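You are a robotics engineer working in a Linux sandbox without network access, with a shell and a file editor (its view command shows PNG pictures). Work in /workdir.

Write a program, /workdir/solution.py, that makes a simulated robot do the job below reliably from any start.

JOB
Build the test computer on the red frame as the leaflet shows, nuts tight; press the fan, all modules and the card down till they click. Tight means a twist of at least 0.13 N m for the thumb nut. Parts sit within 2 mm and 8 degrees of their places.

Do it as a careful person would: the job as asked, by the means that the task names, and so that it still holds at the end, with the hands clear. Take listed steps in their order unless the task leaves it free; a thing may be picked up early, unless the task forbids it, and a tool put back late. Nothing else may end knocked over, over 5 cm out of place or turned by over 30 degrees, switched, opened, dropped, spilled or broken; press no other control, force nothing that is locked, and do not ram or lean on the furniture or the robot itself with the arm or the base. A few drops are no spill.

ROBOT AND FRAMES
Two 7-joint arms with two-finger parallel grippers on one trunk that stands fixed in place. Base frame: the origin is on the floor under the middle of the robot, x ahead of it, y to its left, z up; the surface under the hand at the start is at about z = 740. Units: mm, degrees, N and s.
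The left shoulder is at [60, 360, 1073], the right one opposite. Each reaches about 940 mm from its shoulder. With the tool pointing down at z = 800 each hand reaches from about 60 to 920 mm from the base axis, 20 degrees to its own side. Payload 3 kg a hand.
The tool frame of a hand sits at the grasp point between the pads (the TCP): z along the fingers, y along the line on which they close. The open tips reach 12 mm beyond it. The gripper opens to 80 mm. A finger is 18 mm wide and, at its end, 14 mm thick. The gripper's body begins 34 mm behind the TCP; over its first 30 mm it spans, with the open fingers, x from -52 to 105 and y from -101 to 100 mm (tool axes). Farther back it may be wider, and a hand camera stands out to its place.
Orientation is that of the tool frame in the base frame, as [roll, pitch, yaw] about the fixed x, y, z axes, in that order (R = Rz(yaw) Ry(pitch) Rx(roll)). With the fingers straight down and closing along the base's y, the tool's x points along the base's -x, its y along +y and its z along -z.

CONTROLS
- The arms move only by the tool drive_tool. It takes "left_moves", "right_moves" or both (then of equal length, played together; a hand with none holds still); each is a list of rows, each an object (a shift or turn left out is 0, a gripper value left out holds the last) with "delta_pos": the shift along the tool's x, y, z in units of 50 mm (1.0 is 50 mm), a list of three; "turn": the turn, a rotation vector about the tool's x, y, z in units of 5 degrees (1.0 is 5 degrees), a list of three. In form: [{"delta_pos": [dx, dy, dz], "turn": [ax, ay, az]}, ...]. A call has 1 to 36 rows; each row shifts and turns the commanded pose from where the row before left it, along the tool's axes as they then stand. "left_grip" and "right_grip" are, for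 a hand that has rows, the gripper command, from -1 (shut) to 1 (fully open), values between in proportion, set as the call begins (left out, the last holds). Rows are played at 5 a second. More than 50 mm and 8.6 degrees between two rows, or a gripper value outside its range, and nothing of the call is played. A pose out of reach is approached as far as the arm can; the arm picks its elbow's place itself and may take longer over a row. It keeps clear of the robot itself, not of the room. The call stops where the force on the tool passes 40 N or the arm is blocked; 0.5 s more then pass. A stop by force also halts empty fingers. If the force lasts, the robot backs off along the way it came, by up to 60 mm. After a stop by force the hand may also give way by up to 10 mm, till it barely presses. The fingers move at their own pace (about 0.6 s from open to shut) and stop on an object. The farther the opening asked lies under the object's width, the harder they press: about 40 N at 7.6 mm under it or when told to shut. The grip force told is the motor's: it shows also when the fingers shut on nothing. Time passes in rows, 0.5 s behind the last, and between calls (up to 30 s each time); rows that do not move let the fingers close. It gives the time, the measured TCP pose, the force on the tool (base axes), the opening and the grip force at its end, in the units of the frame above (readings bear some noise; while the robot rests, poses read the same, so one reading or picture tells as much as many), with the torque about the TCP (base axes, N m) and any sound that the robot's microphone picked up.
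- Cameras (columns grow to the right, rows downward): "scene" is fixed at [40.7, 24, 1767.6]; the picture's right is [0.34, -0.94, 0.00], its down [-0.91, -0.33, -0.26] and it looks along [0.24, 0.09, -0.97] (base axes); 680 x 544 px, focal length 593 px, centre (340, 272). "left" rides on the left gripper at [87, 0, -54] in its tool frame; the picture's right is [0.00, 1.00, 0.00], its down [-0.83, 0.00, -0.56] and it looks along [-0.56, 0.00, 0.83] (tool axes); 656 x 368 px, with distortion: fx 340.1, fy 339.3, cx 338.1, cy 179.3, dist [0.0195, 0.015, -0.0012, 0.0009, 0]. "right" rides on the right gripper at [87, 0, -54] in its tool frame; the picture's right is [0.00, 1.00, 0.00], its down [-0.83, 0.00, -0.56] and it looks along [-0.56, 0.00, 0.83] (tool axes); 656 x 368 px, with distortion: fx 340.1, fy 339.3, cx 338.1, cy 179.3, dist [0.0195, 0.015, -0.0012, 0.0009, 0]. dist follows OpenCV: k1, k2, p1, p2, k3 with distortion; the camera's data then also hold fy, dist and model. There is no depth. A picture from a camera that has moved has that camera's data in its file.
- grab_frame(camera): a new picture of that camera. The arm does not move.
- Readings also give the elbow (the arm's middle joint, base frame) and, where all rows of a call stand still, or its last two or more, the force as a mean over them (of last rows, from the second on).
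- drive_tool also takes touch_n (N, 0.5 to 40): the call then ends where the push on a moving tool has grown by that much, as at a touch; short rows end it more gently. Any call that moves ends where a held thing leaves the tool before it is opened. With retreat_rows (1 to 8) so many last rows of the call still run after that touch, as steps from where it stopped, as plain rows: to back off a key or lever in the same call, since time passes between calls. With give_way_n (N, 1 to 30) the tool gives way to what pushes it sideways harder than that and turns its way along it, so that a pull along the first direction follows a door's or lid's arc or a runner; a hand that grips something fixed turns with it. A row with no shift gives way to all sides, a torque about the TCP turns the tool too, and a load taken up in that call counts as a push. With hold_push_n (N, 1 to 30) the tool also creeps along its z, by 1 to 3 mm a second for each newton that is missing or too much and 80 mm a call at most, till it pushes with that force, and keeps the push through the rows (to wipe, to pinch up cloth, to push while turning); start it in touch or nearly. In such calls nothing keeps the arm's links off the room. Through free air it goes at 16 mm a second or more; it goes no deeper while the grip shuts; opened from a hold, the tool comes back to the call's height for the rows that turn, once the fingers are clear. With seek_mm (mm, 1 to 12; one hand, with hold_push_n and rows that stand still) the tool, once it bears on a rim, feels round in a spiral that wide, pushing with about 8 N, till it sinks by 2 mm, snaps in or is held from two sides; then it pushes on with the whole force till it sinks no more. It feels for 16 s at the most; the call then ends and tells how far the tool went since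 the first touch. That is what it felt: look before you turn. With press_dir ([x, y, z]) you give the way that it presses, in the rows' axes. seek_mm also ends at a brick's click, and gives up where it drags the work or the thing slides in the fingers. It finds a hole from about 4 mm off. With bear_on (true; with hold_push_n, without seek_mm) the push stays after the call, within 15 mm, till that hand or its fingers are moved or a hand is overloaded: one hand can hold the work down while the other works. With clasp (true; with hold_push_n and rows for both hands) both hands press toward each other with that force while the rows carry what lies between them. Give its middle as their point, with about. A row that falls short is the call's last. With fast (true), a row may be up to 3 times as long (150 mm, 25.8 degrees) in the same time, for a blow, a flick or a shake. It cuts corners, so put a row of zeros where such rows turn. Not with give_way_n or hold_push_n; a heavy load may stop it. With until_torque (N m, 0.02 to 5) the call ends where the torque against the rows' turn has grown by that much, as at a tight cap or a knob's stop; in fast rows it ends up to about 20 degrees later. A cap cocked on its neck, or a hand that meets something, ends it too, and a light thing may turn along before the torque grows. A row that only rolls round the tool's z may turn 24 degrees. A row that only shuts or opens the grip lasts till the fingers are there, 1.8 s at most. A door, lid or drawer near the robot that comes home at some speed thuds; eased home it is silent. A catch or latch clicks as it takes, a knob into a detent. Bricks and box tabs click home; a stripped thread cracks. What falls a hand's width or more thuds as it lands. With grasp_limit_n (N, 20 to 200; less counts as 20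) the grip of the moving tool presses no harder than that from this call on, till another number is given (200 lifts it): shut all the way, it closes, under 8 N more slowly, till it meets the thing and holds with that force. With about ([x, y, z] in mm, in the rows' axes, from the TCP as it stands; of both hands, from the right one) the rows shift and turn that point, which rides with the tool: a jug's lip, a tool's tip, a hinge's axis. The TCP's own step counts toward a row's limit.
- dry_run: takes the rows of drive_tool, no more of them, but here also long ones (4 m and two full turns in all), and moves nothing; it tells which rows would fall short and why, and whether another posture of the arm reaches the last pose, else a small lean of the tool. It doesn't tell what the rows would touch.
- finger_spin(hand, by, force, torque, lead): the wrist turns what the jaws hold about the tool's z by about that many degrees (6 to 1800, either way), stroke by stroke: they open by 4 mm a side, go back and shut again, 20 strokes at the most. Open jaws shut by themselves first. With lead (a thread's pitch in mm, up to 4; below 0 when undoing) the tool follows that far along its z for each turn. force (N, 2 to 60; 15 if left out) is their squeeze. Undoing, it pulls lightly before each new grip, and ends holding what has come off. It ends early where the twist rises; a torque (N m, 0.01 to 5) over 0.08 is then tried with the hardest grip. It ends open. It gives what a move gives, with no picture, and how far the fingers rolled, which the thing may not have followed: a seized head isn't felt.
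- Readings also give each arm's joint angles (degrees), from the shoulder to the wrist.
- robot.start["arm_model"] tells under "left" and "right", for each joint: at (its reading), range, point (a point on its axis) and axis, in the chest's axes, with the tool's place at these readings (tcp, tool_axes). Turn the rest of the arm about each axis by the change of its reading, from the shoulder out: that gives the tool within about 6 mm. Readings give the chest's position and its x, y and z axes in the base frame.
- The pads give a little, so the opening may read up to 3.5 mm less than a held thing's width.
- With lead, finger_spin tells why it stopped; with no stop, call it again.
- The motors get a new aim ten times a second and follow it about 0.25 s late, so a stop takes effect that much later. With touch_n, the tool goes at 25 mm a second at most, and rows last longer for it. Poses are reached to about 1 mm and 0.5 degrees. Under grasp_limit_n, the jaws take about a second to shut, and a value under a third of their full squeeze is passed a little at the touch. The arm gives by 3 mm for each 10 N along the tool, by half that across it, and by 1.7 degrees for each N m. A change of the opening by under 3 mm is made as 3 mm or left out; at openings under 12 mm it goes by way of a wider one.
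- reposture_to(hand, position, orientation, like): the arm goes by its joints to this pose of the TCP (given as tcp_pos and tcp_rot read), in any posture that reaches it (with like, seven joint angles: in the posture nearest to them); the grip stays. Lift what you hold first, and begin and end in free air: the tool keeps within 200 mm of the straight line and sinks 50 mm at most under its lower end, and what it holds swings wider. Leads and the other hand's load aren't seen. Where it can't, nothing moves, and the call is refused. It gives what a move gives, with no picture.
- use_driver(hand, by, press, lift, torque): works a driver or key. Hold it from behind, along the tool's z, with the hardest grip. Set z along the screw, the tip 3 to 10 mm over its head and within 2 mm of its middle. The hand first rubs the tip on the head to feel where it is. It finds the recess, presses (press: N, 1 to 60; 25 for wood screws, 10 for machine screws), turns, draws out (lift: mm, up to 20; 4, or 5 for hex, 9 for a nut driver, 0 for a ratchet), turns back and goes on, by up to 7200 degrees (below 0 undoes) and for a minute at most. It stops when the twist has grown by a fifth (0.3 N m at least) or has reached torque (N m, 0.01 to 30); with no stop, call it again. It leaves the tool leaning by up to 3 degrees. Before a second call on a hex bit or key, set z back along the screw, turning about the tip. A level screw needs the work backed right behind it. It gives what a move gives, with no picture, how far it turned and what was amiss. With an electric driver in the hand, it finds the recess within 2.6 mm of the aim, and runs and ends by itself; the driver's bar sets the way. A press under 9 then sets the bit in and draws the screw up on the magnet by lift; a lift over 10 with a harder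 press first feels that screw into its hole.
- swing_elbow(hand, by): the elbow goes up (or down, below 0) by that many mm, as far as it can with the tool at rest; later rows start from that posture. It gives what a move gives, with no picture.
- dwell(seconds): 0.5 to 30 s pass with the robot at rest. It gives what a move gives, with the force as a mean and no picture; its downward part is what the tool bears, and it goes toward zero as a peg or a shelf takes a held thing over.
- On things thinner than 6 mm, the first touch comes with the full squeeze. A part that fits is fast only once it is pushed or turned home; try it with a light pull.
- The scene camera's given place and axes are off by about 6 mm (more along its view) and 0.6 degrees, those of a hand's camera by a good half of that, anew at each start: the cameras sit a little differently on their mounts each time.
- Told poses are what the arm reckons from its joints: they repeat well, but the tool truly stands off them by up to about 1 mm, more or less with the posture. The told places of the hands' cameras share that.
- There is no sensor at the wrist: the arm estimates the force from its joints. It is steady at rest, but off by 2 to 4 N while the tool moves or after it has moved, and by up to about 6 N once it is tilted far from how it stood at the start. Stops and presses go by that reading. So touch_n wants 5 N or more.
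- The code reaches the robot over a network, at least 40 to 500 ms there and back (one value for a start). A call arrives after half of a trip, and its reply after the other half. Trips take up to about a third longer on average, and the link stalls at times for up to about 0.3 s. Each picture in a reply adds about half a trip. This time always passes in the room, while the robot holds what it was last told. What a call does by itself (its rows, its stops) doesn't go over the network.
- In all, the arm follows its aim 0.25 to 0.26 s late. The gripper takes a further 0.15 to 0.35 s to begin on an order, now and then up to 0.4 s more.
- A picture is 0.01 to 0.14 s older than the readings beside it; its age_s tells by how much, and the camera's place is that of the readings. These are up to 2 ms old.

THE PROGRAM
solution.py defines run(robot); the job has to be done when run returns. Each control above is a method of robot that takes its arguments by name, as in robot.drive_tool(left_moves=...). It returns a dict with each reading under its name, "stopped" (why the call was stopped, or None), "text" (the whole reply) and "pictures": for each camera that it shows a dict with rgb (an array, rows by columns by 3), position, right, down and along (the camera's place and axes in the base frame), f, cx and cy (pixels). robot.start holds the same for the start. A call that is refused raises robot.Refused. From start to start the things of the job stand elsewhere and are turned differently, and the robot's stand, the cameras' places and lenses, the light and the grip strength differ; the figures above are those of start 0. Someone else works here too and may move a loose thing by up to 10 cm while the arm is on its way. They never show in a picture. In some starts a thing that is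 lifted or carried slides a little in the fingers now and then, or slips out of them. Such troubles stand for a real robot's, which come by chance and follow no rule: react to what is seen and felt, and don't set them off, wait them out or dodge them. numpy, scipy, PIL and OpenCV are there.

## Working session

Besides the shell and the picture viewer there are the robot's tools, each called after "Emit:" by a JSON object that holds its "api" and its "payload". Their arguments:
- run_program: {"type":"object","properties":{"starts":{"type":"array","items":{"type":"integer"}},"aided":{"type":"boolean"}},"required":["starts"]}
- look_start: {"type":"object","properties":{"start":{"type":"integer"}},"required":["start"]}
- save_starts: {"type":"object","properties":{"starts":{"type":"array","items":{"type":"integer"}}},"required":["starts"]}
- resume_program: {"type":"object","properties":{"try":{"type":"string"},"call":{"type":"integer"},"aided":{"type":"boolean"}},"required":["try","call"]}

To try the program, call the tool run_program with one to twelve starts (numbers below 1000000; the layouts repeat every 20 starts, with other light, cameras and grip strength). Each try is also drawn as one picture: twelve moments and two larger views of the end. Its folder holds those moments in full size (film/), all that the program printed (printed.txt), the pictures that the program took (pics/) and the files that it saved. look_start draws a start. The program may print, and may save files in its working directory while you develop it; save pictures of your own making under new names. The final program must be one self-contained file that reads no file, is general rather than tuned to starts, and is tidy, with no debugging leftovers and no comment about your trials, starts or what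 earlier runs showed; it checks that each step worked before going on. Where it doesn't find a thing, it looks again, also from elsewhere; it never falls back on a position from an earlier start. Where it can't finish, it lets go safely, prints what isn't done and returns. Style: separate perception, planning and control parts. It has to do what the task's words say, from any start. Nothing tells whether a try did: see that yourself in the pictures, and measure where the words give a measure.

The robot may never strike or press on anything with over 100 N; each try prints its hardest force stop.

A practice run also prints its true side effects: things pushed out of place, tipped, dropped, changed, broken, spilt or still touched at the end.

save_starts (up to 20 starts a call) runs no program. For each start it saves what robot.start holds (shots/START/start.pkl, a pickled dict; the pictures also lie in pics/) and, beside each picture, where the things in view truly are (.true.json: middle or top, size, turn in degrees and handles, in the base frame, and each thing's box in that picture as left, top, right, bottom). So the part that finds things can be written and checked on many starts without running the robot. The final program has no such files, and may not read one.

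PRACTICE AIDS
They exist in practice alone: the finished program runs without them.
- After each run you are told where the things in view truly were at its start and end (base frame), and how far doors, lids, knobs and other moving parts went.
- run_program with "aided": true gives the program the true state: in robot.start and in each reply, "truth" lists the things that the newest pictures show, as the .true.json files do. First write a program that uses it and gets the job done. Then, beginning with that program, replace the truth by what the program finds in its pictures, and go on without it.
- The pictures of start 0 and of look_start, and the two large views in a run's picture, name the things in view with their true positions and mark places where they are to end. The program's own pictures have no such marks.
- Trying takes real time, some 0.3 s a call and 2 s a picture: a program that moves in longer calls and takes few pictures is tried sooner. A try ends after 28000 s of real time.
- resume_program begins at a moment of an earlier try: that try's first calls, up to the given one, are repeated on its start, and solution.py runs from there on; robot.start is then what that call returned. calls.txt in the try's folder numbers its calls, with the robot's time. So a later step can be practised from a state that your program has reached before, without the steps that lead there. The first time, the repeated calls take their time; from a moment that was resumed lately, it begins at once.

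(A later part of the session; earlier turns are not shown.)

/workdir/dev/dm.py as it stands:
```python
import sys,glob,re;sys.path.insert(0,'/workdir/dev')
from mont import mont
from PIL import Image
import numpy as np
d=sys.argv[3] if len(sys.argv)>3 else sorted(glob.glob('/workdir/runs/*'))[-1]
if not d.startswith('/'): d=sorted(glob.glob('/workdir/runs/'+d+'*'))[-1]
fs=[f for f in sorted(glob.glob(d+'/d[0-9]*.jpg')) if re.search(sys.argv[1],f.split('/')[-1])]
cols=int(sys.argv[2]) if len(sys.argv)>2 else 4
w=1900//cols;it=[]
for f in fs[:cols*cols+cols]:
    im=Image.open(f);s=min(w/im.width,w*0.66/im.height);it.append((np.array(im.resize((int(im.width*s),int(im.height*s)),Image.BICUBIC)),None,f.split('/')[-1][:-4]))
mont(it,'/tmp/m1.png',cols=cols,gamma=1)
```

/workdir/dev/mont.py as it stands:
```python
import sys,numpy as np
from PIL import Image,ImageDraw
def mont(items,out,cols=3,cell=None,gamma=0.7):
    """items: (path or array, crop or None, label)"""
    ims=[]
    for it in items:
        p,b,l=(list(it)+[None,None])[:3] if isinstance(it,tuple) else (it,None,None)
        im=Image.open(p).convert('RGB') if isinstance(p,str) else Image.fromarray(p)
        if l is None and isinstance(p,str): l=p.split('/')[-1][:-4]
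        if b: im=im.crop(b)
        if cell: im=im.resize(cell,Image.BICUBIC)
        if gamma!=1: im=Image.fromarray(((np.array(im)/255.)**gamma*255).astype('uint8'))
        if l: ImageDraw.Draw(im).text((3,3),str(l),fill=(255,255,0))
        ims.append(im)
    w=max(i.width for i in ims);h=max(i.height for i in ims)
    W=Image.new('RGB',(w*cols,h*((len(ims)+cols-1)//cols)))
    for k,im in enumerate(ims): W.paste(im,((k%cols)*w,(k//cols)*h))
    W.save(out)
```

Emit:
{"api": "run_program", "payload": {"starts": [46,57,44,49], "aided": true}}

```text
start 46: the program ran to its end; ended at 661 s after 387 calls; force stops 0; side effects: none; picture: runs/027_start46/film.png
truly, at the start (base frame, mm): nylon spacer middle [422.0, 153.0, 754.0], turned 45.0 degrees; nylon spacer middle [450.0, 383.0, 746.0], turned -5.0 degrees; nylon spacer middle [322.0, 216.0, 746.0], turned -70.0 degrees; nylon spacer middle [401.0, -111.0, 754.0], turned 40.0 degrees; blue main board middle [549.0, 252.0, 770.0], turned -90.0 degrees; processor middle [391.0, 310.0, 757.0], turned -85.0 degrees; alloy heat sink middle [355.0, 85.0, 763.0], turned 25.0 degrees; test drive middle [566.0, -282.0, 783.0], turned -90.0 degrees; clock cell middle [516.0, -325.0, 758.0], turned 0.0 degrees; thumb nut middle [322.0, -294.0, 749.0], turned -103.0 degrees; thumb nut middle [323.0, -48.0, 747.0], turned -51.0 degrees; thumb nut middle [381.0, 168.0, 755.0], turned 143.0 degrees; thumb nut middle [352.0, -135.0, 755.0], turned -147.0 degrees; cooler fan middle [637.0, -345.0, 757.0], turned -5.0 degrees; green memory module middle [561.0, -180.0, 764.0], turned 0.0 degrees; green memory module middle [561.0, -226.0, 764.0], turned 0.0 degrees
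truly, at the end (base frame, mm): nylon spacer middle [448.0, -51.0, 764.0], turned -11.0 degrees; nylon spacer middle [446.0, 106.0, 764.0], turned -76.0 degrees; nylon spacer middle [604.0, -49.0, 764.0], turned 39.0 degrees; blue main board middle [525.0, 28.0, 785.0], turned -89.0 degrees; processor middle [521.0, 38.0, 778.0], turned -89.0 degrees; alloy heat sink middle [355.0, 85.0, 763.0], turned 25.0 degrees; test drive middle [566.0, -282.0, 783.0], turned -90.0 degrees; clock cell middle [516.0, -325.0, 758.0], turned 0.0 degrees; thumb nut middle [448.0, -50.0, 783.0], turned -97.0 degrees; thumb nut middle [446.0, 106.0, 783.0], turned -68.0 degrees; thumb nut middle [602.0, 107.0, 783.0], turned -178.0 degrees; thumb nut middle [604.0, -49.0, 783.0], turned -125.0 degrees; cooler fan middle [637.0, -345.0, 757.0], turned -5.0 degrees; green memory module middle [561.0, -180.0, 764.0], turned 0.0 degrees; green memory module middle [561.0, -226.0, 764.0], turned 0.0 degrees; power module middle [373.0, -238.0, 768.0], turned -90.0 degrees
Stopped: no processor is in sight and within reach. Not put in: processor, clock cell, heat sink, fan, memory module, memory module, drive, card, power module.

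start 57: the program ran to its end; ended at 736 s after 184 calls; force stops 0; side effects: none; picture: runs/027_start57/film.png
truly, at the start (base frame, mm): nylon spacer middle [355.0, 412.0, 746.0], turned 43.0 degrees; nylon spacer middle [336.0, 230.0, 754.0], turned 112.0 degrees; nylon spacer middle [327.0, -215.0, 754.0], turned 41.0 degrees; nylon spacer middle [542.0, 11.0, 754.0], turned 146.0 degrees; blue main board middle [449.0, 302.0, 770.0], turned -90.0 degrees; processor middle [291.0, 360.0, 757.0], turned -85.0 degrees; alloy heat sink middle [264.0, 260.0, 763.0], turned -81.0 degrees; test drive middle [466.0, -232.0, 783.0], turned -90.0 degrees; clock cell middle [416.0, -275.0, 758.0], turned 0.0 degrees; thumb nut middle [223.0, -9.0, 747.0], turned -118.0 degrees; thumb nut middle [320.0, -126.0, 755.0], turned -23.0 degrees; thumb nut middle [560.0, -156.0, 747.0], turned 178.0 degrees; thumb nut middle [263.0, 84.0, 755.0], turned -151.0 degrees; cooler fan middle [275.0, -316.0, 753.0], turned 144.0 degrees; green memory module middle [461.0, -130.0, 764.0], turned 0.0 degrees; green memory module middle [461.0, -176.0, 764.0], turned 0.0 degrees
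truly, at the end (base frame, mm): nylon spacer middle [348.0, 156.0, 764.0], turned 29.0 degrees; nylon spacer middle [327.0, -215.0, 754.0], turned 41.0 degrees; blue main board middle [449.0, 302.0, 770.0], turned -90.0 degrees; processor middle [291.0, 360.0, 757.0], turned -85.0 degrees; alloy heat sink middle [264.0, 260.0, 763.0], turned -81.0 degrees; test drive middle [466.0, -232.0, 783.0], turned -90.0 degrees; clock cell middle [416.0, -275.0, 758.0], turned 0.0 degrees; thumb nut middle [223.0, -9.0, 747.0], turned -118.0 degrees; thumb nut middle [320.0, -126.0, 755.0], turned -23.0 degrees; thumb nut middle [263.0, 84.0, 755.0], turned -151.0 degrees; cooler fan middle [275.0, -316.0, 753.0], turned 144.0 degrees; green memory module middle [461.0, -130.0, 764.0], turned 0.0 degrees; green memory module middle [461.0, -176.0, 764.0], turned 0.0 degrees; power module middle [273.0, -188.0, 768.0], turned -90.0 degrees; network card middle [204.0, -207.0, 746.0], turned 59.0 degrees; yellow duster middle [435.0, -514.0, 762.0], its own corners [[488.0, -458.0, 741.0], [533.0, -544.0, 743.0], [403.0, -482.0, 792.0], [383.0, -439.0, 741.0]], 20% lying open
Stopped: no spacer is in sight and within reach. Not put in: spacer, board, thumb nut, thumb nut, thumb nut, thumb nut, processor, clock cell, heat sink, fan, memory module, memory module, drive, card, power module.

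start 44: the program ran to its end; ended at 1177 s after 699 calls; force stops 2, the hardest at 40 N; side effects: none; picture: runs/027_start44/film.png
truly, at the start (base frame, mm): nylon spacer middle [447.0, 410.0, 754.0], turned 28.0 degrees; nylon spacer middle [459.0, 128.0, 754.0], turned -168.0 degrees; nylon spacer middle [430.0, 157.0, 754.0], turned -119.0 degrees; nylon spacer middle [693.0, 283.0, 754.0], turned -137.0 degrees; blue main board middle [696.0, 480.0, 765.0], turned 89.0 degrees; processor middle [441.0, 460.0, 757.0], turned -85.0 degrees; alloy heat sink middle [375.0, 374.0, 762.0], turned -23.0 degrees; test drive middle [616.0, -132.0, 783.0], turned -90.0 degrees; clock cell middle [566.0, -175.0, 758.0], turned 0.0 degrees; thumb nut middle [583.0, 382.0, 757.0], turned 26.0 degrees; thumb nut middle [448.0, 37.0, 755.0], turned 167.0 degrees; thumb nut middle [708.0, 55.0, 747.0], turned -75.0 degrees; thumb nut middle [373.0, 90.0, 747.0], turned 67.0 degrees; cooler fan middle [512.0, -214.0, 753.0], turned 14.0 degrees; green memory module middle [611.0, -30.0, 764.0], turned 0.0 degrees; green memory module middle [611.0, -76.0, 764.0], turned 0.0 degrees
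truly, at the end (base frame, mm): nylon spacer middle [498.0, 100.0, 764.0], turned 37.0 degrees; nylon spacer middle [498.0, 256.0, 764.0], turned -120.0 degrees; nylon spacer middle [654.0, 256.0, 764.0], turned -142.0 degrees; blue main board middle [576.0, 178.0, 785.0], turned -90.0 degrees; processor middle [571.0, 188.0, 776.0], turned -90.0 degrees; alloy heat sink middle [375.0, 374.0, 762.0], turned -23.0 degrees; test drive middle [616.0, -132.0, 783.0], turned -90.0 degrees; clock cell middle [601.0, -177.0, 758.0], turned -179.0 degrees; thumb nut middle [498.0, 256.0, 783.0], turned 98.0 degrees; thumb nut middle [654.0, 100.0, 783.0], turned 172.0 degrees; thumb nut middle [654.0, 256.0, 783.0], turned -54.0 degrees; thumb nut middle [498.0, 100.0, 783.0], turned 8.0 degrees; cooler fan middle [512.0, -214.0, 753.0], turned 14.0 degrees; green memory module middle [611.0, -30.0, 764.0], turned 0.0 degrees; green memory module middle [611.0, -76.0, 764.0], turned 0.0 degrees; power module middle [423.0, -88.0, 768.0], turned -90.0 degrees
Stopped: the clock cell is no longer in the hand. Not put in: clock cell, heat sink, fan, memory module, memory module, drive, card, power module.

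start 49: the program ran to its end; ended at 1457 s after 683 calls; force stops 2, the hardest at 48 N; side effects: none; picture: runs/027_start49/film.png
truly, at the start (base frame, mm): nylon spacer middle [488.0, 124.0, 754.0], turned 25.0 degrees; nylon spacer middle [503.0, 179.0, 754.0], turned -178.0 degrees; nylon spacer middle [421.0, -20.0, 746.0], turned 38.0 degrees; nylon spacer middle [428.0, 66.0, 746.0], turned 126.0 degrees; blue main board middle [705.0, 448.0, 765.0], turned 94.0 degrees; processor middle [491.0, 410.0, 757.0], turned -85.0 degrees; alloy heat sink middle [565.0, 411.0, 763.0], turned -104.0 degrees; test drive middle [666.0, -182.0, 783.0], turned -90.0 degrees; clock cell middle [616.0, -225.0, 758.0], turned 0.0 degrees; thumb nut middle [421.0, 174.0, 749.0], turned -134.0 degrees; thumb nut middle [535.0, 255.0, 755.0], turned -24.0 degrees; thumb nut middle [493.0, 252.0, 755.0], turned 62.0 degrees; thumb nut middle [505.0, -241.0, 755.0], turned -83.0 degrees; cooler fan middle [429.0, -250.0, 754.0], turned -13.0 degrees; green memory module middle [661.0, -80.0, 764.0], turned 0.0 degrees; green memory module middle [661.0, -126.0, 764.0], turned 0.0 degrees
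truly, at the end (base frame, mm): nylon spacer middle [732.0, 58.0, 764.0], turned 26.0 degrees; nylon spacer middle [721.0, 215.0, 764.0], turned -136.0 degrees; blue main board middle [701.0, -89.0, 793.0], turned 2.0 degrees; alloy heat sink middle [692.0, -96.0, 803.0], turned 2.0 degrees; test drive middle [666.0, -183.0, 783.0], turned -90.0 degrees; clock cell middle [651.0, -225.0, 758.0], turned -180.0 degrees; thumb nut middle [778.0, -63.0, 788.0], turned -33.0 degrees; cooler fan middle [692.0, -95.0, 819.0], turned 92.0 degrees; green memory module middle [699.0, -45.0, 797.0], turned 2.0 degrees; power module middle [473.0, -138.0, 768.0], turned -90.0 degrees; yellow duster middle [635.0, -465.0, 762.0], its own corners [[688.0, -409.0, 741.0], [733.0, -494.0, 743.0], [603.0, -432.0, 792.0], [583.0, -389.0, 741.0]], 20% lying open
Stopped: the memory module is not where it was seen. Not put in: memory module, memory module, drive, card, power module.
```

```bash
cd /workdir; cat /tmp/plan.txt | tail -20; for r in runs/027_*; do echo $r; grep -E "TROUBLE|Trace|Error|END|===|REFUSED" $r/log.txt | cut -c1-130 | awk '/===/{printf "%s:%s ",$5,$2;next}{print}' | head -30; done
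```

```text
0 33s R1 L13^29(10s)>t0>R0 R3 R0 boa:L0 L0 L0 R2 L6^22 pro:L8^23 cel:L3^30 sin:R2 fan:L1^14 mod:L2 mod:L3 dri:R0 car:L10H x14 mod:L0
1 28s L1 L1 R0 L0 boa:L1 L3 R0 R0 R4^34 pro:L1 cel:R4^22 sin:R0 fan:R0 mod:R1 mod:R2 dri:R0 car:R11^10(10s)H x28 mod:R0
2 16s L2 L0 R1 L0 boa:- R3 L0 L0 R5^30 pro:R2 cel:L5^30 sin:R1 fan:R0 mod:R1 mod:R3 dri:R0 car:FAIL mod:L0
3 17s L0 R0 R1 L0 boa:L0 R1 R2 R1 L2^14 pro:L9^25 cel:L4^30 sin:R5^19 fan:L1 mod:L2 mod:L3 dri:R0 car:L10H x14 mod:L0
4 24s L0 L0 L0 L0 boa:- L1 L0 L1 L11^29>t14>L0 pro:L1 cel:R4^30 sin:L1 fan:R1^10 mod:L2 mod:L4 dri:R0 car:R11^16H x28 mod:L0
5 38s L3(13s) L3 FAIL R0 boa:L0 L0 L0 L1 L18>t89>L14^44>t14>L0 pro:L1 cel:L4^30 sin:L0 fan:R1 mod:FAIL mod:FAIL dri:R0 car:- mod:L0
6 16s L0 R0 R0 L0 boa:L0 L0 R0 R8^29 L15^29>t14>L0 pro:L1 cel:R4^22 sin:L0 fan:R1^15 mod:R2 mod:R3 dri:R0 car:R10H x14 mod:R0
7 26s R1 L0 L1 L0 boa:L0 L0 FAIL L20>t90>L13^37>t7>R0 R1 pro:R8^21 cel:L5^30 sin:R0 fan:L1 mod:R1 mod:R2 dri:R0 car:L10H x14 mod:L0
8 27s L0 R4(11s) L0 R1 boa:L0 L0 L2 R11^29>t14>L0 L12^29>t14>L0 pro:R2 cel:L5^29 sin:R0 fan:R1 mod:R1 mod:R2 dri:R0 car:L10H x14 mod:L0
9 33s L1 L1 L23>t90>L18^44>t18>L0 L0 boa:- L2 R5^37(9s) L0 L0 pro:L1 cel:R4^29 sin:L0 fan:- mod:R4 mod:L4 dri:R0 car:R11^16H x14 mod:L0
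10 31s L1 R0 L0 L5^14(13s) boa:L1 L1 R0 R1 R0 pro:R2 cel:L5^30 sin:R0 fan:FAIL mod:R2 mod:R3 dri:R0 car:R10H x14 mod:L0
11 25s L0 L0 L0 L0 boa:L0 L0 L0 L0 L18>t89>L14^44>t14>L0 pro:L2 cel:L4^30 sin:L0 fan:L2 mod:L1 mod:L3 dri:R0 car:R10^10H x14 mod:L0
12 14s R0 L0 L0 L19^28>t18>L0 boa:L0 R0 L0 L0 L0 pro:R1 cel:L7^22 sin:R0 fan:R1^16 mod:R1 mod:R2 dri:R0 car:FAIL mod:L2^15
13 28s L0 R0 L0 R20(5s)>t89>R18^44>t18>L0 boa:L1 R1 R0 R0 - pro:R2 cel:FAIL sin:R0 fan:- mod:R1 mod:R2 dri:R0 car:R0 mod:L1
14 20s L0 L0 L0 L2 boa:L0 L1 L1 L12^29>t14>L0 L15^44>t14>R0 pro:L3 cel:L4^30 sin:R1 fan:R1 mod:R2 mod:L3 dri:R0 car:R10H x14 mod:L0
16 22s L0 R6^14 L1 L0 boa:L0 R1 R8^27 L9>t7>R0 R0 pro:L9^26 cel:L5^29 sin:R1 fan:L2 mod:L1 mod:L2 dri:R0 car:L0 mod:L0
runs/027_start44
0:32 1:97 2:129 3:160 4:188 5:237 6:275 7:308  197  322   TROUBLE Trouble the left hand was stopped on its way
 198  322   TROUBLE in recovery the thumb nut is no longer in the hand
8:390  265  437   TROUBLE Trouble the right hand was stopped on its way
 266  437   TROUBLE in recovery the thumb nut is no longer in the hand
9:538 10:575  362  599   TROUBLE Lost the fingers missed the clock cell
 384  639   TROUBLE Lost the clock cell is no longer in the hand
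 410  684   TROUBLE Lost the clock cell is no longer in the hand
 440  736   TROUBLE Lost the fingers missed the clock cell
 457  761   TROUBLE Lost the fingers missed the clock cell
 496  823   TROUBLE Lost the clock cell does not sit in its seat
 525  875   TROUBLE Lost the fingers missed the clock cell
 543  906   TROUBLE Lost the clock cell is no longer in the hand
 578  968   TROUBLE Trouble the right hand was stopped on its way
 602 1004   TROUBLE Lost the clock cell does not sit in its seat
 635 1062   TROUBLE Lost the clock cell is no longer in the hand
 668 1122   TROUBLE Lost the clock cell is no longer in the hand
 697 1171   TROUBLE Lost the clock cell is no longer in the hand
 699 1177  END real 1418
runs/027_start46
0:29 1:86 2:114 3:149 4:186 5:221 6:257 7:292 8:335  206  343   REFUSED reposture_to it found no way there; nothing moved
 208  347   REFUSED reposture_to it found no way there; nothing moved
 210  351   REFUSED reposture_to it found no way there; nothing moved
 213  356   REFUSED reposture_to it found no way there; nothing moved
 213  356   TROUBLE Trouble the left arm found no way
 214  356   REFUSED reposture_to it found no way there; nothing moved
 216  360   REFUSED reposture_to it found no way there; nothing moved
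 218  361   REFUSED reposture_to it found no way there; nothing moved
 221  363   REFUSED reposture_to it found no way there; nothing moved
 221  363   TROUBLE Trouble the left arm found no way
9:449  303  492   TROUBLE Lost the processor does not sit in its seat
 314  514   TROUBLE Trouble no processor is in sight and within reach
 320  527   TROUBLE Trouble no processor is in sight and within reach
 326  538   TROUBLE Trouble no processor is in sight and within reach
 332  552   TROUBLE Trouble no processor is in sight and within reach
 338  564   TROUBLE Trouble no processor is in sight and within reach
 344  576   TROUBLE Trouble no processor is in sight and within reach
 350  587   TROUBLE Trouble no processor is in sight and within reach
 356  599   TROUBLE Trouble no processor is in sight and within reach
 362  610   TROUBLE Trouble no processor is in sight and within reach
 368  622   TROUBLE Trouble no processor is in sight and within reach
 374  633   TROUBLE Trouble no processor is in sight and within reach
 380  644   TROUBLE Trouble no processor is in sight and within reach
 386  656   TROUBLE Trouble no processor is in sight and within reach
 387  661  END real 937
runs/027_start49
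0:39 1:119 2:161 3:204 4:333 5:391 6:433 7:480 8:526 9:578 10:628  339  662   TROUBLE Lost the clock cell is no longer in the hand
11:746 12:789 13:837  458  906   TROUBLE Trouble the left arm was stopped in its swing
 459  906   TROUBLE in recovery the memory module is no longer in the hand
 474  939   TROUBLE Lost something is in the way to the memory module
 496  988   TROUBLE Lost the memory module is not where it was seen
 533 1076   TROUBLE Trouble no memory module is in sight and within reach
 560 1150   REFUSED reposture_to it found no way there; nothing moved
 589 1219   TROUBLE Lost the memory module is not where it was seen
 608 1258   TROUBLE Trouble no memory module is in sight and within reach
 659 1394   TROUBLE Lost the memory module is not where it was seen
 681 1450   TROUBLE Lost the memory module is not where it was seen
 683 1457  END real 1893
runs/027_start57
0:33 1:92 2:168 3:213  105  238   TROUBLE Trouble no spacer is in sight and within reach
 111  273   TROUBLE Trouble no spacer is in sight and within reach
 117  309   TROUBLE Trouble no spacer is in sight and within reach
 123  346   TROUBLE Trouble no spacer is in sight and within reach
 129  383   TROUBLE Trouble no spacer is in sight and within reach
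 135  420   TROUBLE Trouble no spacer is in sight and within reach
 141  457   TROUBLE Trouble no spacer is in sight and within reach
 147  493   TROUBLE Trouble no spacer is in sight and within reach
 153  532   TROUBLE Trouble no spacer is in sight and within reach
 159  570   TROUBLE Trouble no spacer is in sight and within reach
 165  607   TROUBLE Trouble no spacer is in sight and within reach
 171  644   TROUBLE Trouble no spacer is in sight and within reach
 177  682   TROUBLE Trouble no spacer is in sight and within reach
 183  718   TROUBLE Trouble no spacer is in sight and within reach
 184  736  END real 1133
```

```bash
cd /workdir && awk '$1>=325 && $1<=462' runs/027_start49/log.txt | cut -c1-210
```

```text
 326  641   reloc cell 0.76 [-0.9 -0.3  0.2  0.2  0.  -1.5] t0 TRUE[0.  0.2 0.2] t2 y0.0
 328  644   reloc cell 0.66 [-0.2  0.3  0.2 -0.2 -0.2 -0.2] t0 TRUE[ 0.3 -0.1  0. ] t2 y0.0
 334  653   closed gap 1.9 [0.1 0.  1.5] F [-1.  -1.3  3. ]
 339  662   held 0.18 [-0. -0. -0. -0.  0. -0.] [-10.7  -0.   26.1]
 339  662   TROUBLE Lost the clock cell is no longer in the hand
 346  676   stock - [] + cell(587,94 t0 s51) n 17
 349  691   ! drive_tool ['heard: thud']
 352  694   stock - [] + fan(428,-250 t8 s58) n 18
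 352  694   take cell [587.3  94.2 791.3] t0 left cost 1.7 lean 0 open 16  
 356  706   reloc cell 0.45 [ 0.1 -0.4 -0.3 -0.   0.1 -2.5] t0 TRUE[  63.6 -318.8  -33. ] t5 y-180.0
 358  710   reloc cell 0.27 [ 0.5 -0.3 -1.1  0.2  0.5  0.5] t0 TRUE[  63.  -318.4  -31.9] t5 y-180.0
 363  718   closed gap 0.0 [ 0.3  0.2 -0.2] F [0.  0.3 0.4]
 368  728   held 0.33 [ -8.9   0.   -2.1   0.  -23.5   0. ] [-9.   0.  22.2]
 368  728   base board 0.67 [0.3 0.3 0.1 0. ] total [-0.6  0.3  0.8 -0. ]
 370  732   held 0.41 [6.8 0.  3.6 0.  6.1 0. ] [-2.2  0.1 25.8]
 370  732   base board 0.61 [ 0.   0.1 -0.1  0. ] total [-0.5  0.4  0.7 -0. ]
 375  741   push 14 left -2.8 from (0.3 -0.4|-0.0 0.0 -0.01) to (0.1 0.2|-0.0 -0.1 0.02) F [0.5 0.7 4.4] gap 0.0
 379  746   base board 0.70 [ 0.5 -0.4  0.2  0. ] total [ 0.  -0.   0.9  0. ]
 379  746   sits True 0.31 [0.8 0.1 0.7] t1.0 TRUE[  69.2 -377.1  -23.8] t5 y-180.0
 379  746  === step 11 heat sink real 990
 379  746   take sink [564.5 411.  763.8] t0 left cost 0.1 lean 0 open 63  
 381  751   reloc sink 0.67 [ 0.2  0.8 -0.   0.5  0.2 -0.1] t0 TRUE[ 0.2 -0.6 -0.8] t0 y-104.0
 383  754   reloc sink 0.53 [ 0.   0.1 -0.6  0.4  0.1  0. ] t0 TRUE[ 0.2 -0.6 -0.2] t0 y-104.0
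 387  762   closed gap 49.3 [-0.1 -0.3  0.4] F [ 1.8  0.3 -0.4]
 392  770   held 0.56 [ 0.3  0.1 -0.1  0.   1.5  0.1] [-0.1  0.1 29.3]
 392  770   base board 0.75 [ 0.2  0.6  0.2 -0. ] total [0.3 0.6 1.  0. ]
 394  775   held 0.70 [ 0.2 -0.  -0.1 -0.  -0.1 -0. ] [ 0.1  0.1 29.2]
 394  775   base board 0.63 [-0.3 -0.6 -0.2 -0. ] total [-0.   0.   0.8  0. ]
 398  784   push 14 left -0.9 from (-0.5 -0.2|0.1 0.4 -0.17) to (0.5 -0.2|-0.1 -0.0 -0.18) F [-0.2  1.7  8.5] gap 49.3
 402  789   base board 0.73 [ 0.2 -0.2  0.1  0.1] total [ 0.2 -0.1  0.9  0.1]
 402  789   sits True 0.53 [ 0.3 -0.1 -0.6] t0.3 TRUE[-0.   0.  -0.6] t0 y-90.0
 402  789  === step 12 fan real 1041
 402  789   take fan [ 428.4 -250.5  753.6] t8 left cost 1.9 lean 8 open 63  
 406  799   reloc fan 0.51 [ 0.2  0.3  0.6  1.5 -0.9 -0.5] t8 TRUE[ 0.5  0.3 -0.3] t13 y-13.0
 408  802   reloc fan 0.40 [ 0.4 -0.2 -0.3  0.3 -1.4  0.4] t9 TRUE[0.3 0.5 0.1] t13 y-13.0
 413  811   closed gap 49.3 [ 0.1 -0.4  0.5] F [ 2.9 -0.4 -0.5]
 418  818   held 0.51 [-0.1 -0.1 -0.3 -0.7  0.6  0.2] [ 0.2 -0.1 15.1]
 418  818   base board 0.74 [ 0.1  0.1 -0.1  0.1] total [ 0.3 -0.1  0.8  0.1]
 420  822   held 0.57 [ 0.4  0.  -0.3 -0.1  0.2  0.1] [ 0.7 -0.1 14.9]
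 420  822   base board 0.65 [-0.  -0.3 -0.1 -0. ] total [ 0.3 -0.4  0.7  0.1]
 423  830   push 14 left 2.0 from (0.2 0.1|0.2 0.0 0.11) to (-0.0 -0.4|0.1 0.1 0.10) F [0.1 0.7 1.8] gap 49.3
 424  832   ! drive_tool ['heard: snap']
 424  832   push 26 2 left -0.6 from (-0.0 -0.4|0.1 0.1 0.10) to (-0.5 -0.6|-0.3 0.4 -0.10) F [0.4 0.7 1.9] gap 49.2
 428  837   base board 0.72 [-0.  -0.1 -0.   0.1] total [ 0.3 -0.5  0.7  0.2]
 428  837   sits True 0.84 [-0.6  0.  -0.2] t0.0 TRUE[-0.4  0.5 -0.4] t0 y0.0
 428  837  === step 13 memory module real 1116
 428  837   take module [660.9 -79.8 763.6] t0 left cost 3.8 lean 0 open 18  
 432  846   reloc module 0.74 [ 0.4 -0.2  0.5 -0.1  0.1 -0. ] t0 TRUE[-0.3 -0.1 -0.2] t0 y0.0
 434  849   reloc module 0.75 [ 0.2 -0.  -0.1  0.3 -0.   0.1] t0 TRUE[-0.5  0.  -0.1] t0 y0.0
 437  854   closed gap 4.7 [-0.2 -0.1 -0.1] F [ 1.5  0.8 -0.3]
 442  863   held 0.67 [-0.1 -0.1 -0.  -0.1  0.3 -0. ] [-0.3 -0.1 39.3]
 442  863   base board 0.69 [ 0.  -0.1 -0.2 -0. ] total [ 0.3 -0.6  0.5  0.2]
 444  867   held 0.72 [ 0. -0. -0. -0. -0.  0.] [-0.3 -0.1 39.3]
 444  867   base board 0.53 [-0.  -0.   0.1  0. ] total [ 0.3 -0.6  0.6  0.2]
 450  878   push 14 left 5.7 from (0.1 -0.1|-0.0 0.1 -0.17) to (0.8 -0.5|-0.0 0.1 -0.17) F [ 0.9  1.  -0.7] gap 4.7
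 450  878   entered False left 5.7 (0.8 -0.5|-0.0 0.1 -0.17)
 451  888   ! drive_tool ['the left tool went since the first touch: [-2.8, 2.6, -1.2]', 'stopped in row 3 (left hand): it sank and bears again, or is held from two sides; the commanded pose is now the measured
 451  888   entered True left 4.2 (-1.9 1.7|-0.8 -0.7 -0.37)
 452  890   push 26 2 left 1.9 from (-1.9 1.7|-0.8 -0.7 -0.37) to (-0.6 0.8|-0.9 -1.1 -0.36) F [ 2.3 -0.7  1.2] gap 4.7
 453  894   push 38 2 left 2.0 from (-0.6 0.8|-0.9 -1.1 -0.36) to (1.0 0.7|-1.4 -1.0 -0.26) F [-1.6  0.7  4.4] gap 4.7
 454  896   ! drive_tool ['stopped in row 6 (left hand): the force on the tool passed its limit at 48 N (the readings are from after the stop); the commanded']
 454  896   push 38 4 left 1.8 from (1.0 0.7|-1.4 -1.0 -0.26) to (1.5 0.6|-1.4 -1.0 -0.26) F [-2.9  0.4  7.1] gap 4.9
 455  898   ! drive_tool ['stopped in row 4 (left hand): the force on the tool passed its limit at 44 N (the readings are from after the stop); the commanded']
 455  898   push 38 7 left 1.2 from (1.5 0.6|-1.4 -1.0 -0.26) to (2.8 0.3|-1.5 -0.9 -0.16) F [-3.8 -0.4  5.8] gap 5.0
 457  902   ! drive_tool ['heard: thud']
 458  906   ! reposture_to ['heard: thud', 'stopped (left hand): the held thing left the tool; the commanded pose is now the measured one']
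 458  906   TROUBLE Trouble the left arm was stopped in its swing
 459  906   held 0.01 [-0.1 -0.  -0.  -0.   0.2 -0. ] [-0.4 -0.1 39.3]
 459  906   TROUBLE in recovery the memory module is no longer in the hand
```

View /workdir/runs/027_start49/film.png

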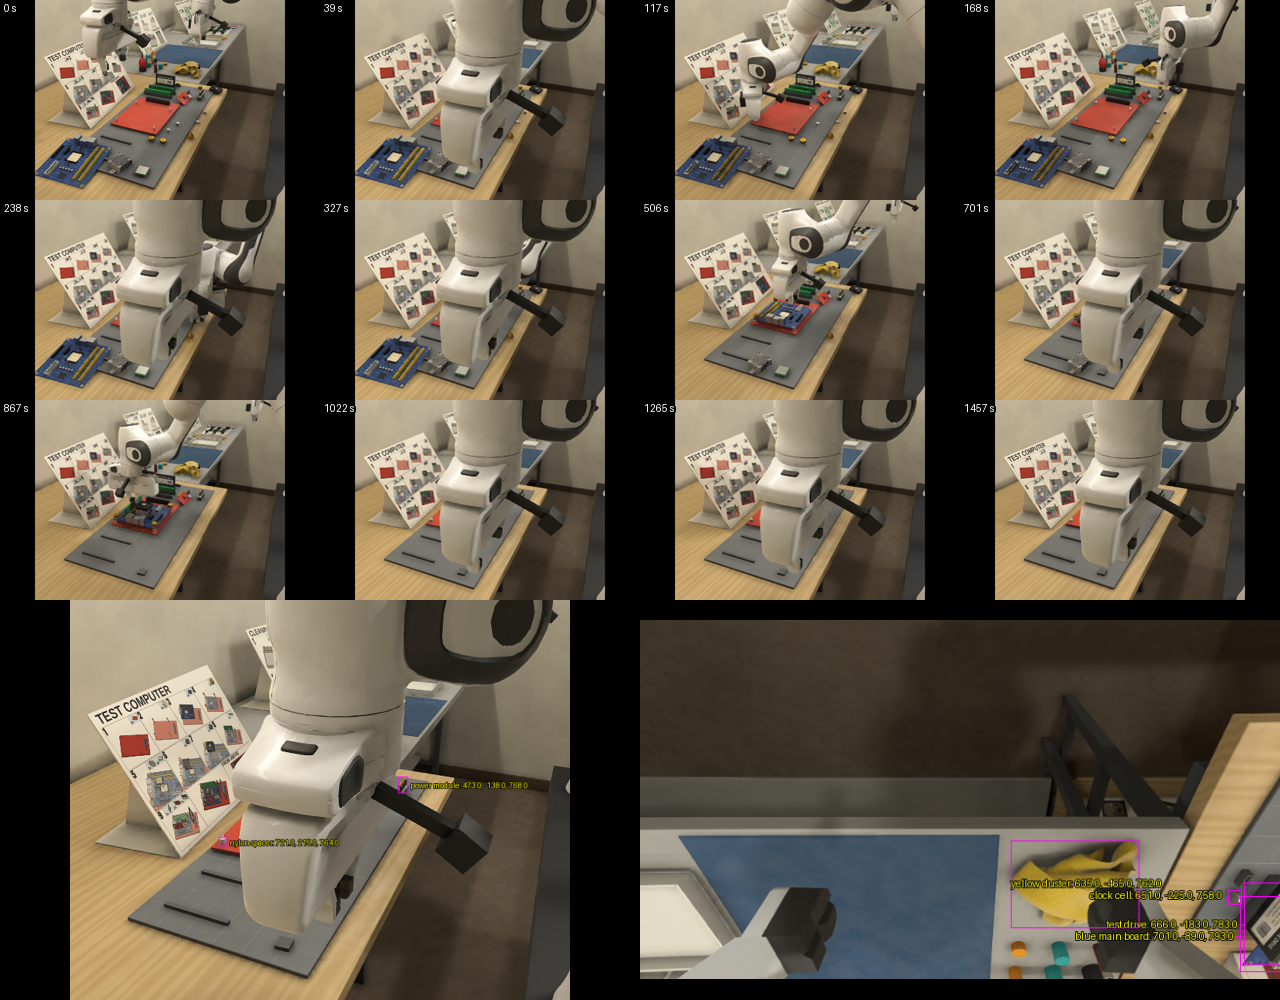

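```bash
cd /workdir && ls runs/017_start6 runs/018_start6 runs/019_start6 runs/020_start6 | head -60; grep -n -i -E "snap|click|memory|power" runs/01[789]_start6/log.txt runs/020_start6/log.txt | cut -c1-220 | head -40; dev/py dev/dm.py 'd04(4[24]|5[0-9])' 2 027_start49
```

```text
runs/017_start6:
calls.txt
cell.pkl
d001_nut0.png
d002_nut0.png
d003_nut0_closed.png
d004_nut0_hover55.png
d005_nut0_hover11.png
d006_nut0_base.png
d007_nut0_done.png
d008_processor.png
d009_processor.png
d010_processor_closed.png
d011_processor_hover55.png
d012_processor_hover10.png
d013_processor_base.png
d014_processor_seated.png
d015_processor_done.png
d016_cell.png
d017_cell.png
d018_cell_closed.png
d019_cell_hover55.png
d020_cell_hover13.png
d021_cell_base.png
d022_cell_seated.png
d023_cell_done.png
d024_sink.png
d025_sink.png
d026_sink_closed.png
d027_sink_hover55.png
d028_sink_hover15.png
d029_sink_base.png
d030_sink_seated.png
d031_sink_done.png
d032_fan.png
d033_fan.png
d034_fan_closed.png
d035_fan_hover55.png
d036_fan_hover13.png
d037_fan_base.png
d038_fan_seated.png
d039_fan_done.png
d040_memory0.png
d041_memory0.png
d042_memory0_closed.png
d043_memory0_hover55.png
d044_memory0_hover13.png
d045_memory0_base.png
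d046_memory0_seated.png
d047_memory0_done.png
d048_drive.png
d049_drive.png
d050_drive_closed.png
d051_drive_hover55.png
d052_drive_hover22.png
d053_drive_base.png
d054_drive_seated.png
d055_drive_done.png
d056_power.png
d057_power.png
runs/017_start6/log.txt:97:   down [ 3.42  1.94  2.18 -0.06 -0.51  0.01] F [ 1.5 -0.4  5.2] gap 49.1 t 374.3 ['heard: snap', 'stops so far: 6, the hardest at 55 N', 'stopped in row 6 (right hand): the force on the tool p
runs/017_start6/log.txt:101:memory0 fit1 0.71 [-0.12  0.02  0.16 -0.03  0.18  0.01] [ 560.88 -179.98  748.16]
runs/017_start6/log.txt:102:memory0 fit2 0.71 [-0.39 -0.18  0.48 -0.29  0.28  0.05] [ 560.49 -180.16  748.64]
runs/017_start6/log.txt:118:saved memory0 414.1 call 188
runs/017_start6/log.txt:137:power fit1 0.66 [ 0.18 -0.45  0.3  -1.06  0.04 -0.  ] [ 373.18 -238.45  748.3 ]
runs/017_start6/log.txt:138:power fit2 0.65 [ 0.07 -0.22 -0.14 -0.26 -0.1   0.16] [ 373.25 -238.68  748.15]
```

View /tmp/m1.png

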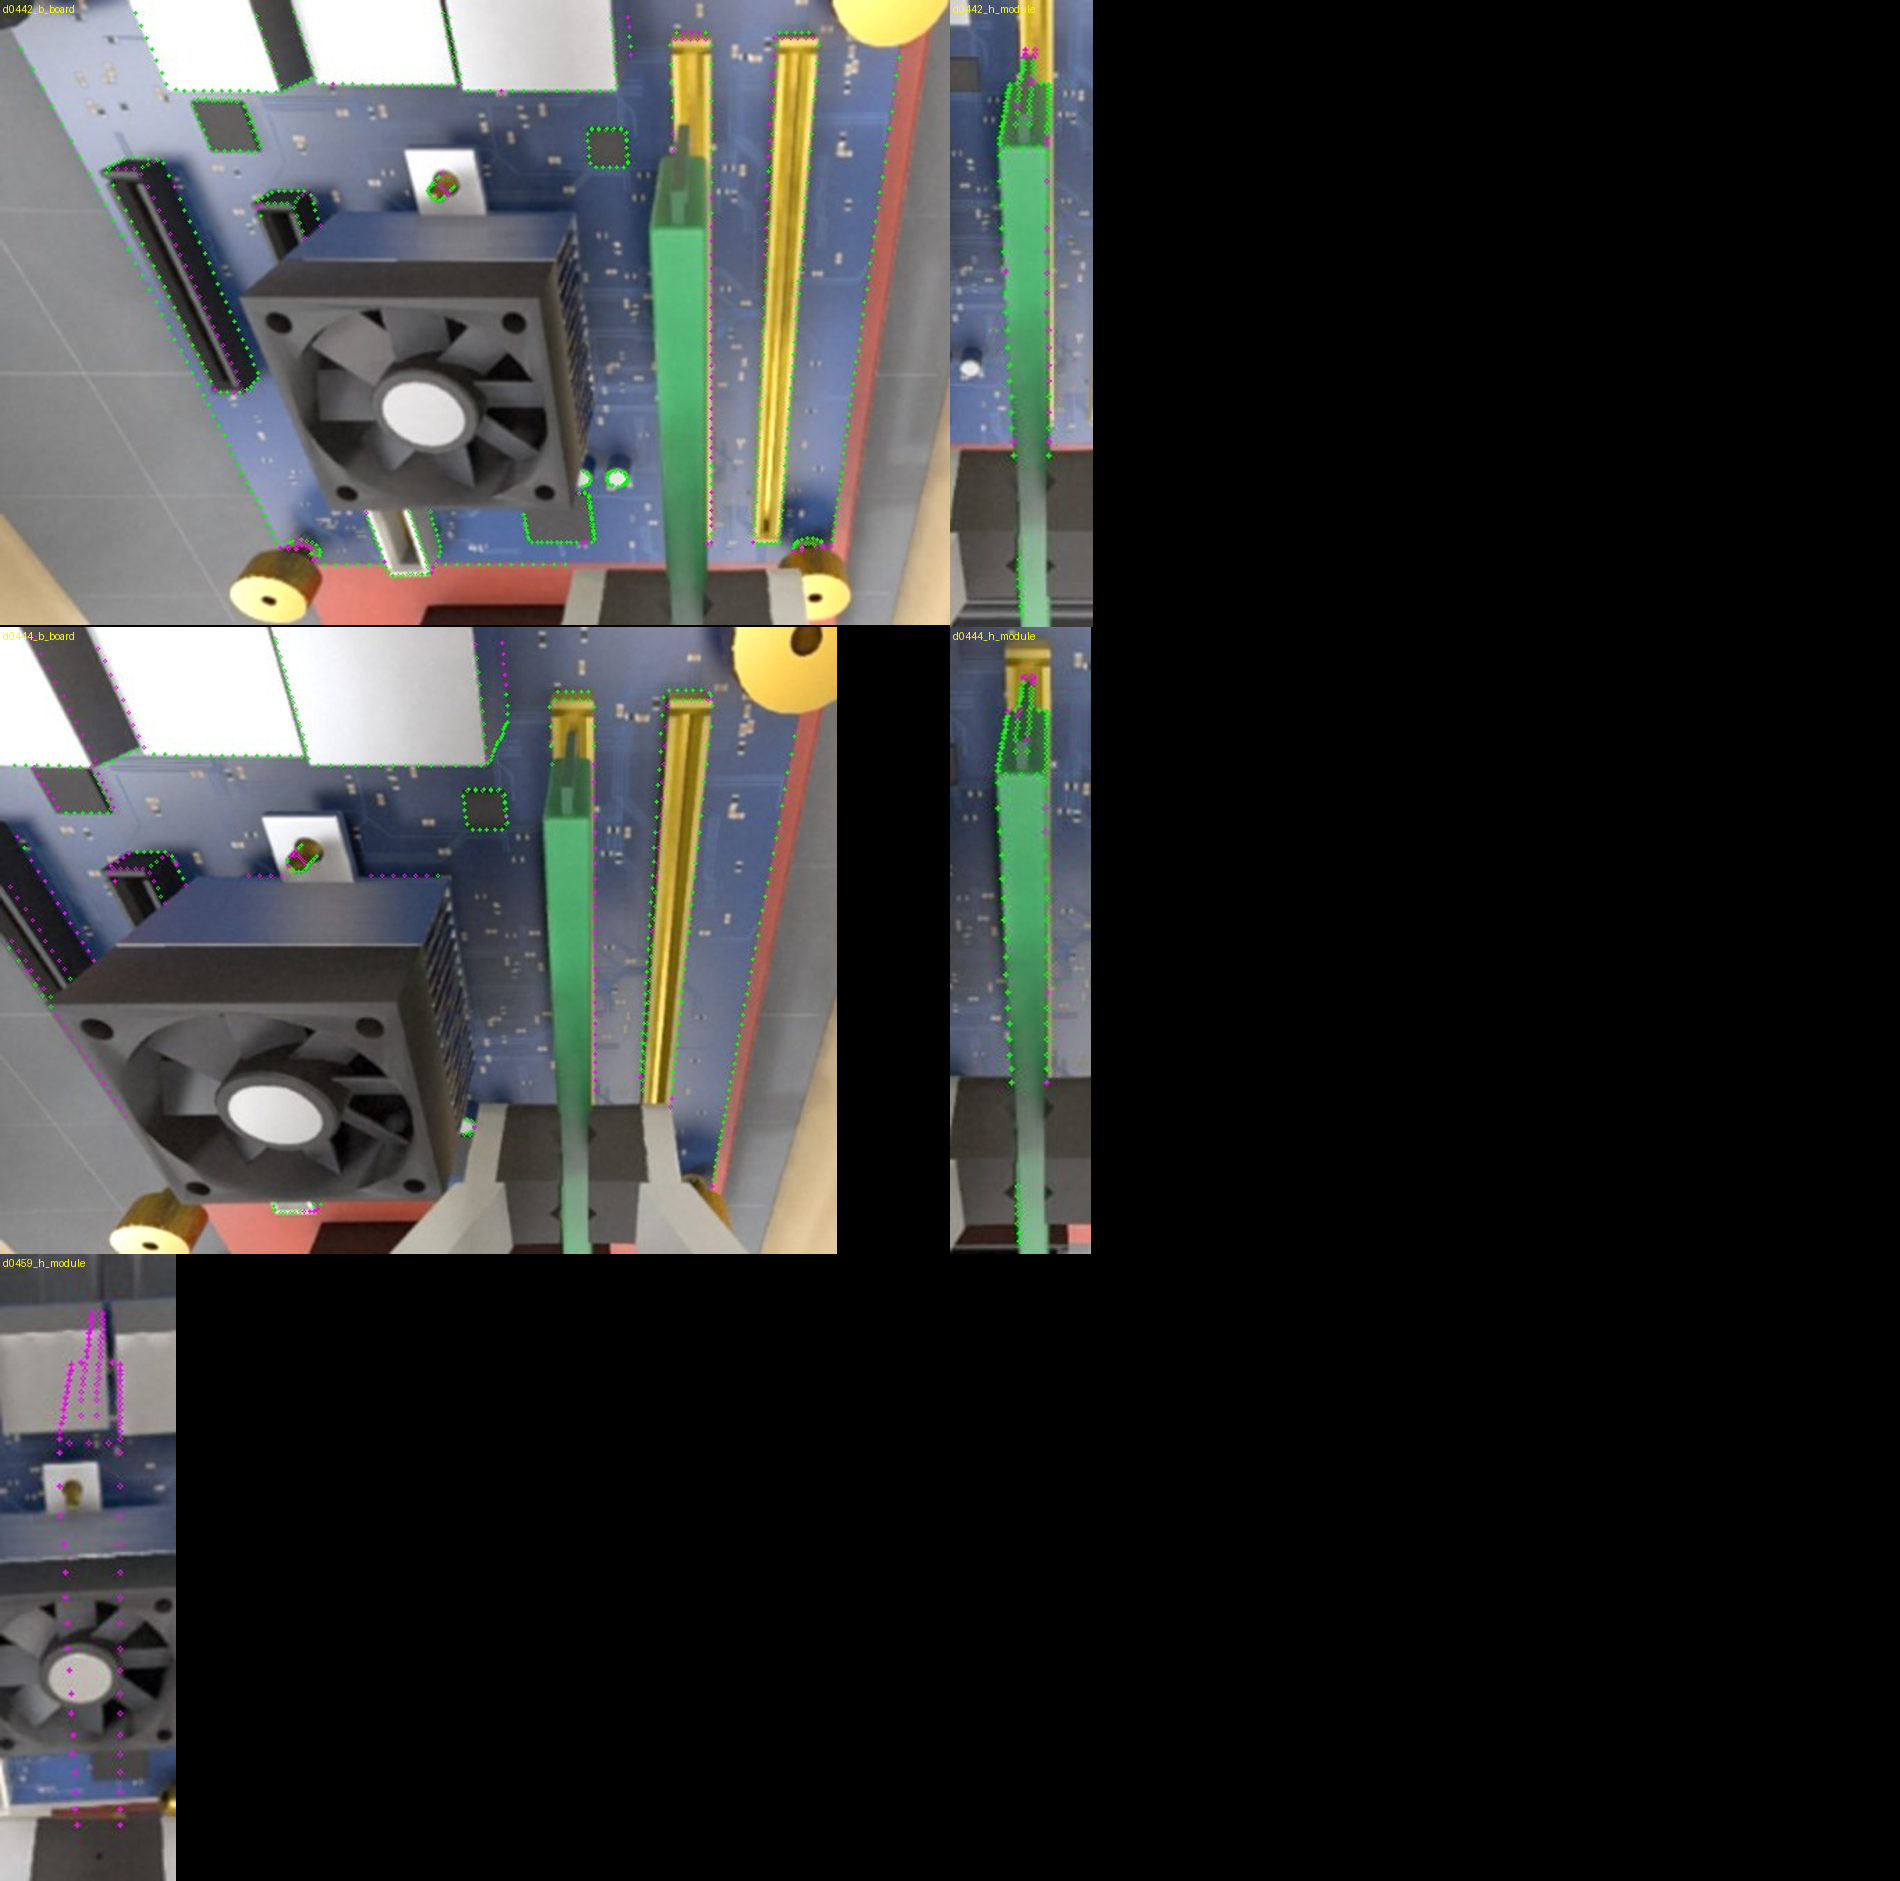

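```bash
cd /workdir && awk '$1==451' runs/027_start49/log.txt; sed -n '101,118p;137,156p' runs/017_start6/log.txt | cut -c1-250; grep -n "def down" -A22 dev/x_common.py
```

```text
 451  888   ! drive_tool ['the left tool went since the first touch: [-2.8, 2.6, -1.2]', 'stopped in row 3 (left hand): it sank and bears again, or is held from two sides; the commanded pose is now the measured one']
 451  888   entered True left 4.2 (-1.9 1.7|-0.8 -0.7 -0.37)
memory0 fit1 0.71 [-0.12  0.02  0.16 -0.03  0.18  0.01] [ 560.88 -179.98  748.16]
memory0 fit2 0.71 [-0.39 -0.18  0.48 -0.29  0.28  0.05] [ 560.49 -180.16  748.64]
 at grip True [ 0.03  0.07 -0.04  0.12 -0.16  0.14] [0.1 0.3 1.2]
 closed 5.0 38.1 [0.2 0.2 1.2] [ 0.03 -0.03 -0.04  0.12 -0.16  0.14] 388.8
 inhand closed 0.50 [-0.    0.05 -0.   -0.08 -0.13 -0.02] [ 0.13  0.   33.96]
 lifted 5.0 [ 0.2  0.4 -0.3]
 inhand hover55 0.69 [-0.03 -0.08 -0.01 -0.19  0.09 -0.12] [ 0.09 -0.08 33.95]
 base 0.11 [ 0.03  0.47  0.69 -0.05  0.02  0.11]
 inhand hover13 0.68 [-0.01  0.05 -0.01 -0.11 -0.04 -0.04] [ 0.08 -0.03 33.94]
 base 0.10 [-0.31  0.16 -0.02 -0.04  0.02  0.08]
 settled [-0.24  0.06  0.4   0.06 -0.11  0.37] [ 0.  -2.2  0.6]
   down [ 0.66 -0.04  1.8   0.16 -0.11  0.37] F [ 1.9  0.2 -0.2] gap 5.0 t 405.3 ['stops so far: 6, the hardest at 55 N', "stopped in row 9 (right hand): TOUCH's line, as far along as t"]
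   down [ 0.56 -0.14  1.7   0.16 -0.11  0.37] F [ 1.1 -0.4  1.7] gap 5.0 t 407.2 ['stops so far: 6, the hardest at 55 N', "stopped in row 4 (right hand): TOUCH's line, as far along as t"]
   down [ 0.86 -0.14  1.4   0.16 -0.21  0.37] F [-3.1 -4.5 22.5] gap 5.0 t 409.1 ['stops so far: 6, the hardest at 55 N']
   down [ 3.06  0.86  0.5   0.06 -0.11  0.37] F [0.5 1.2 3.8] gap 5.0 t 410.9 ['stops so far: 7, the hardest at 55 N', 'stopped in row 6 (right hand): the force on the tool passed its limit at 41 N (the readings are from after the stop); the commande
 inhand seated 0.51 [-0.26  0.15 -0.6   0.33  0.36 -0.38] [-0.18  0.12 33.34]
 check 0.01 [-0.01  0.   -0.    0.   -0.01  0.07] [([617.0, 33.0, 758.0], -88.0, 116, [748.0, 767.0])]
saved memory0 414.1 call 188
power fit1 0.66 [ 0.18 -0.45  0.3  -1.06  0.04 -0.  ] [ 373.18 -238.45  748.3 ]
power fit2 0.65 [ 0.07 -0.22 -0.14 -0.26 -0.1   0.16] [ 373.25 -238.68  748.15]
 at grip True [ 0.08  0.24 -0.04 -0.17  0.05  0.35] [ 0.3 -1.7  0.3]
 closed 9.4 38.3 [ 0.4 -1.6  0.6] [ 0.08  0.24 -0.04 -0.17  0.05  0.35] 462.1
 inhand closed 0.54 [-0.66 -0.12 -0.2   0.33  0.65 -0.36] [-0.8  -0.18 35.76]
 lifted 9.4 [-0.1 -0.2 -3.6]
96:    def down(s,a,T,over=1.0,stride=3,**kw):
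97-        P=a.pose;a.drive(a.rows_to(shift(0,0,T[2,3]-over-P[2,3])@P,stride),**kw);s.tell(a,T,'down')
98-    def tell(s,a,T,tag):
99-        log('  ',tag,difference(a.pose,T),'F',a.reading('force'),'gap',a.gap,'t',s.R['clock'],[l[:150].replace('the force on the tool changed by as much as was asked; the commanded pose now lies on the row','TOUCH')[:150] for l in s.extra()])
100-    def extra(s):
101-        return [l for l in s.R['text'].split('\n') if not l.startswith(('clock','left_','right_','chest','left joints','right joints','truth'))]
102-    def release(s,a,gap,up=40):
103-        s.B[s.key]=Body(s.held.shape,a.pose@s.held.pose)
104-        a.set_gap(gap);a.glide(shift(0,0,up)@a.pose,stride=15)
105-    def check(s,a,base,seat,tname):
106-        b=s.B[s.key];b.pose=base.pose@seat;h=a.look();g=fit(b,[h],np.array([1,1,3,1,1,2.]),s.others(),(6,3,2))
107-        log(' check %.2f'%g,difference(b.pose,base.pose@seat),[(t['centre'],t['yaw'],t['tilt'],t['foot_top_z']) for t in s.truth(tname,b.middle)[:1]]);show(s.key+'_done',h,[b],s.others())
108-def top(x,y,z,yaw): return shift(x,y,z)@turn('z',yaw)@DOWN
```

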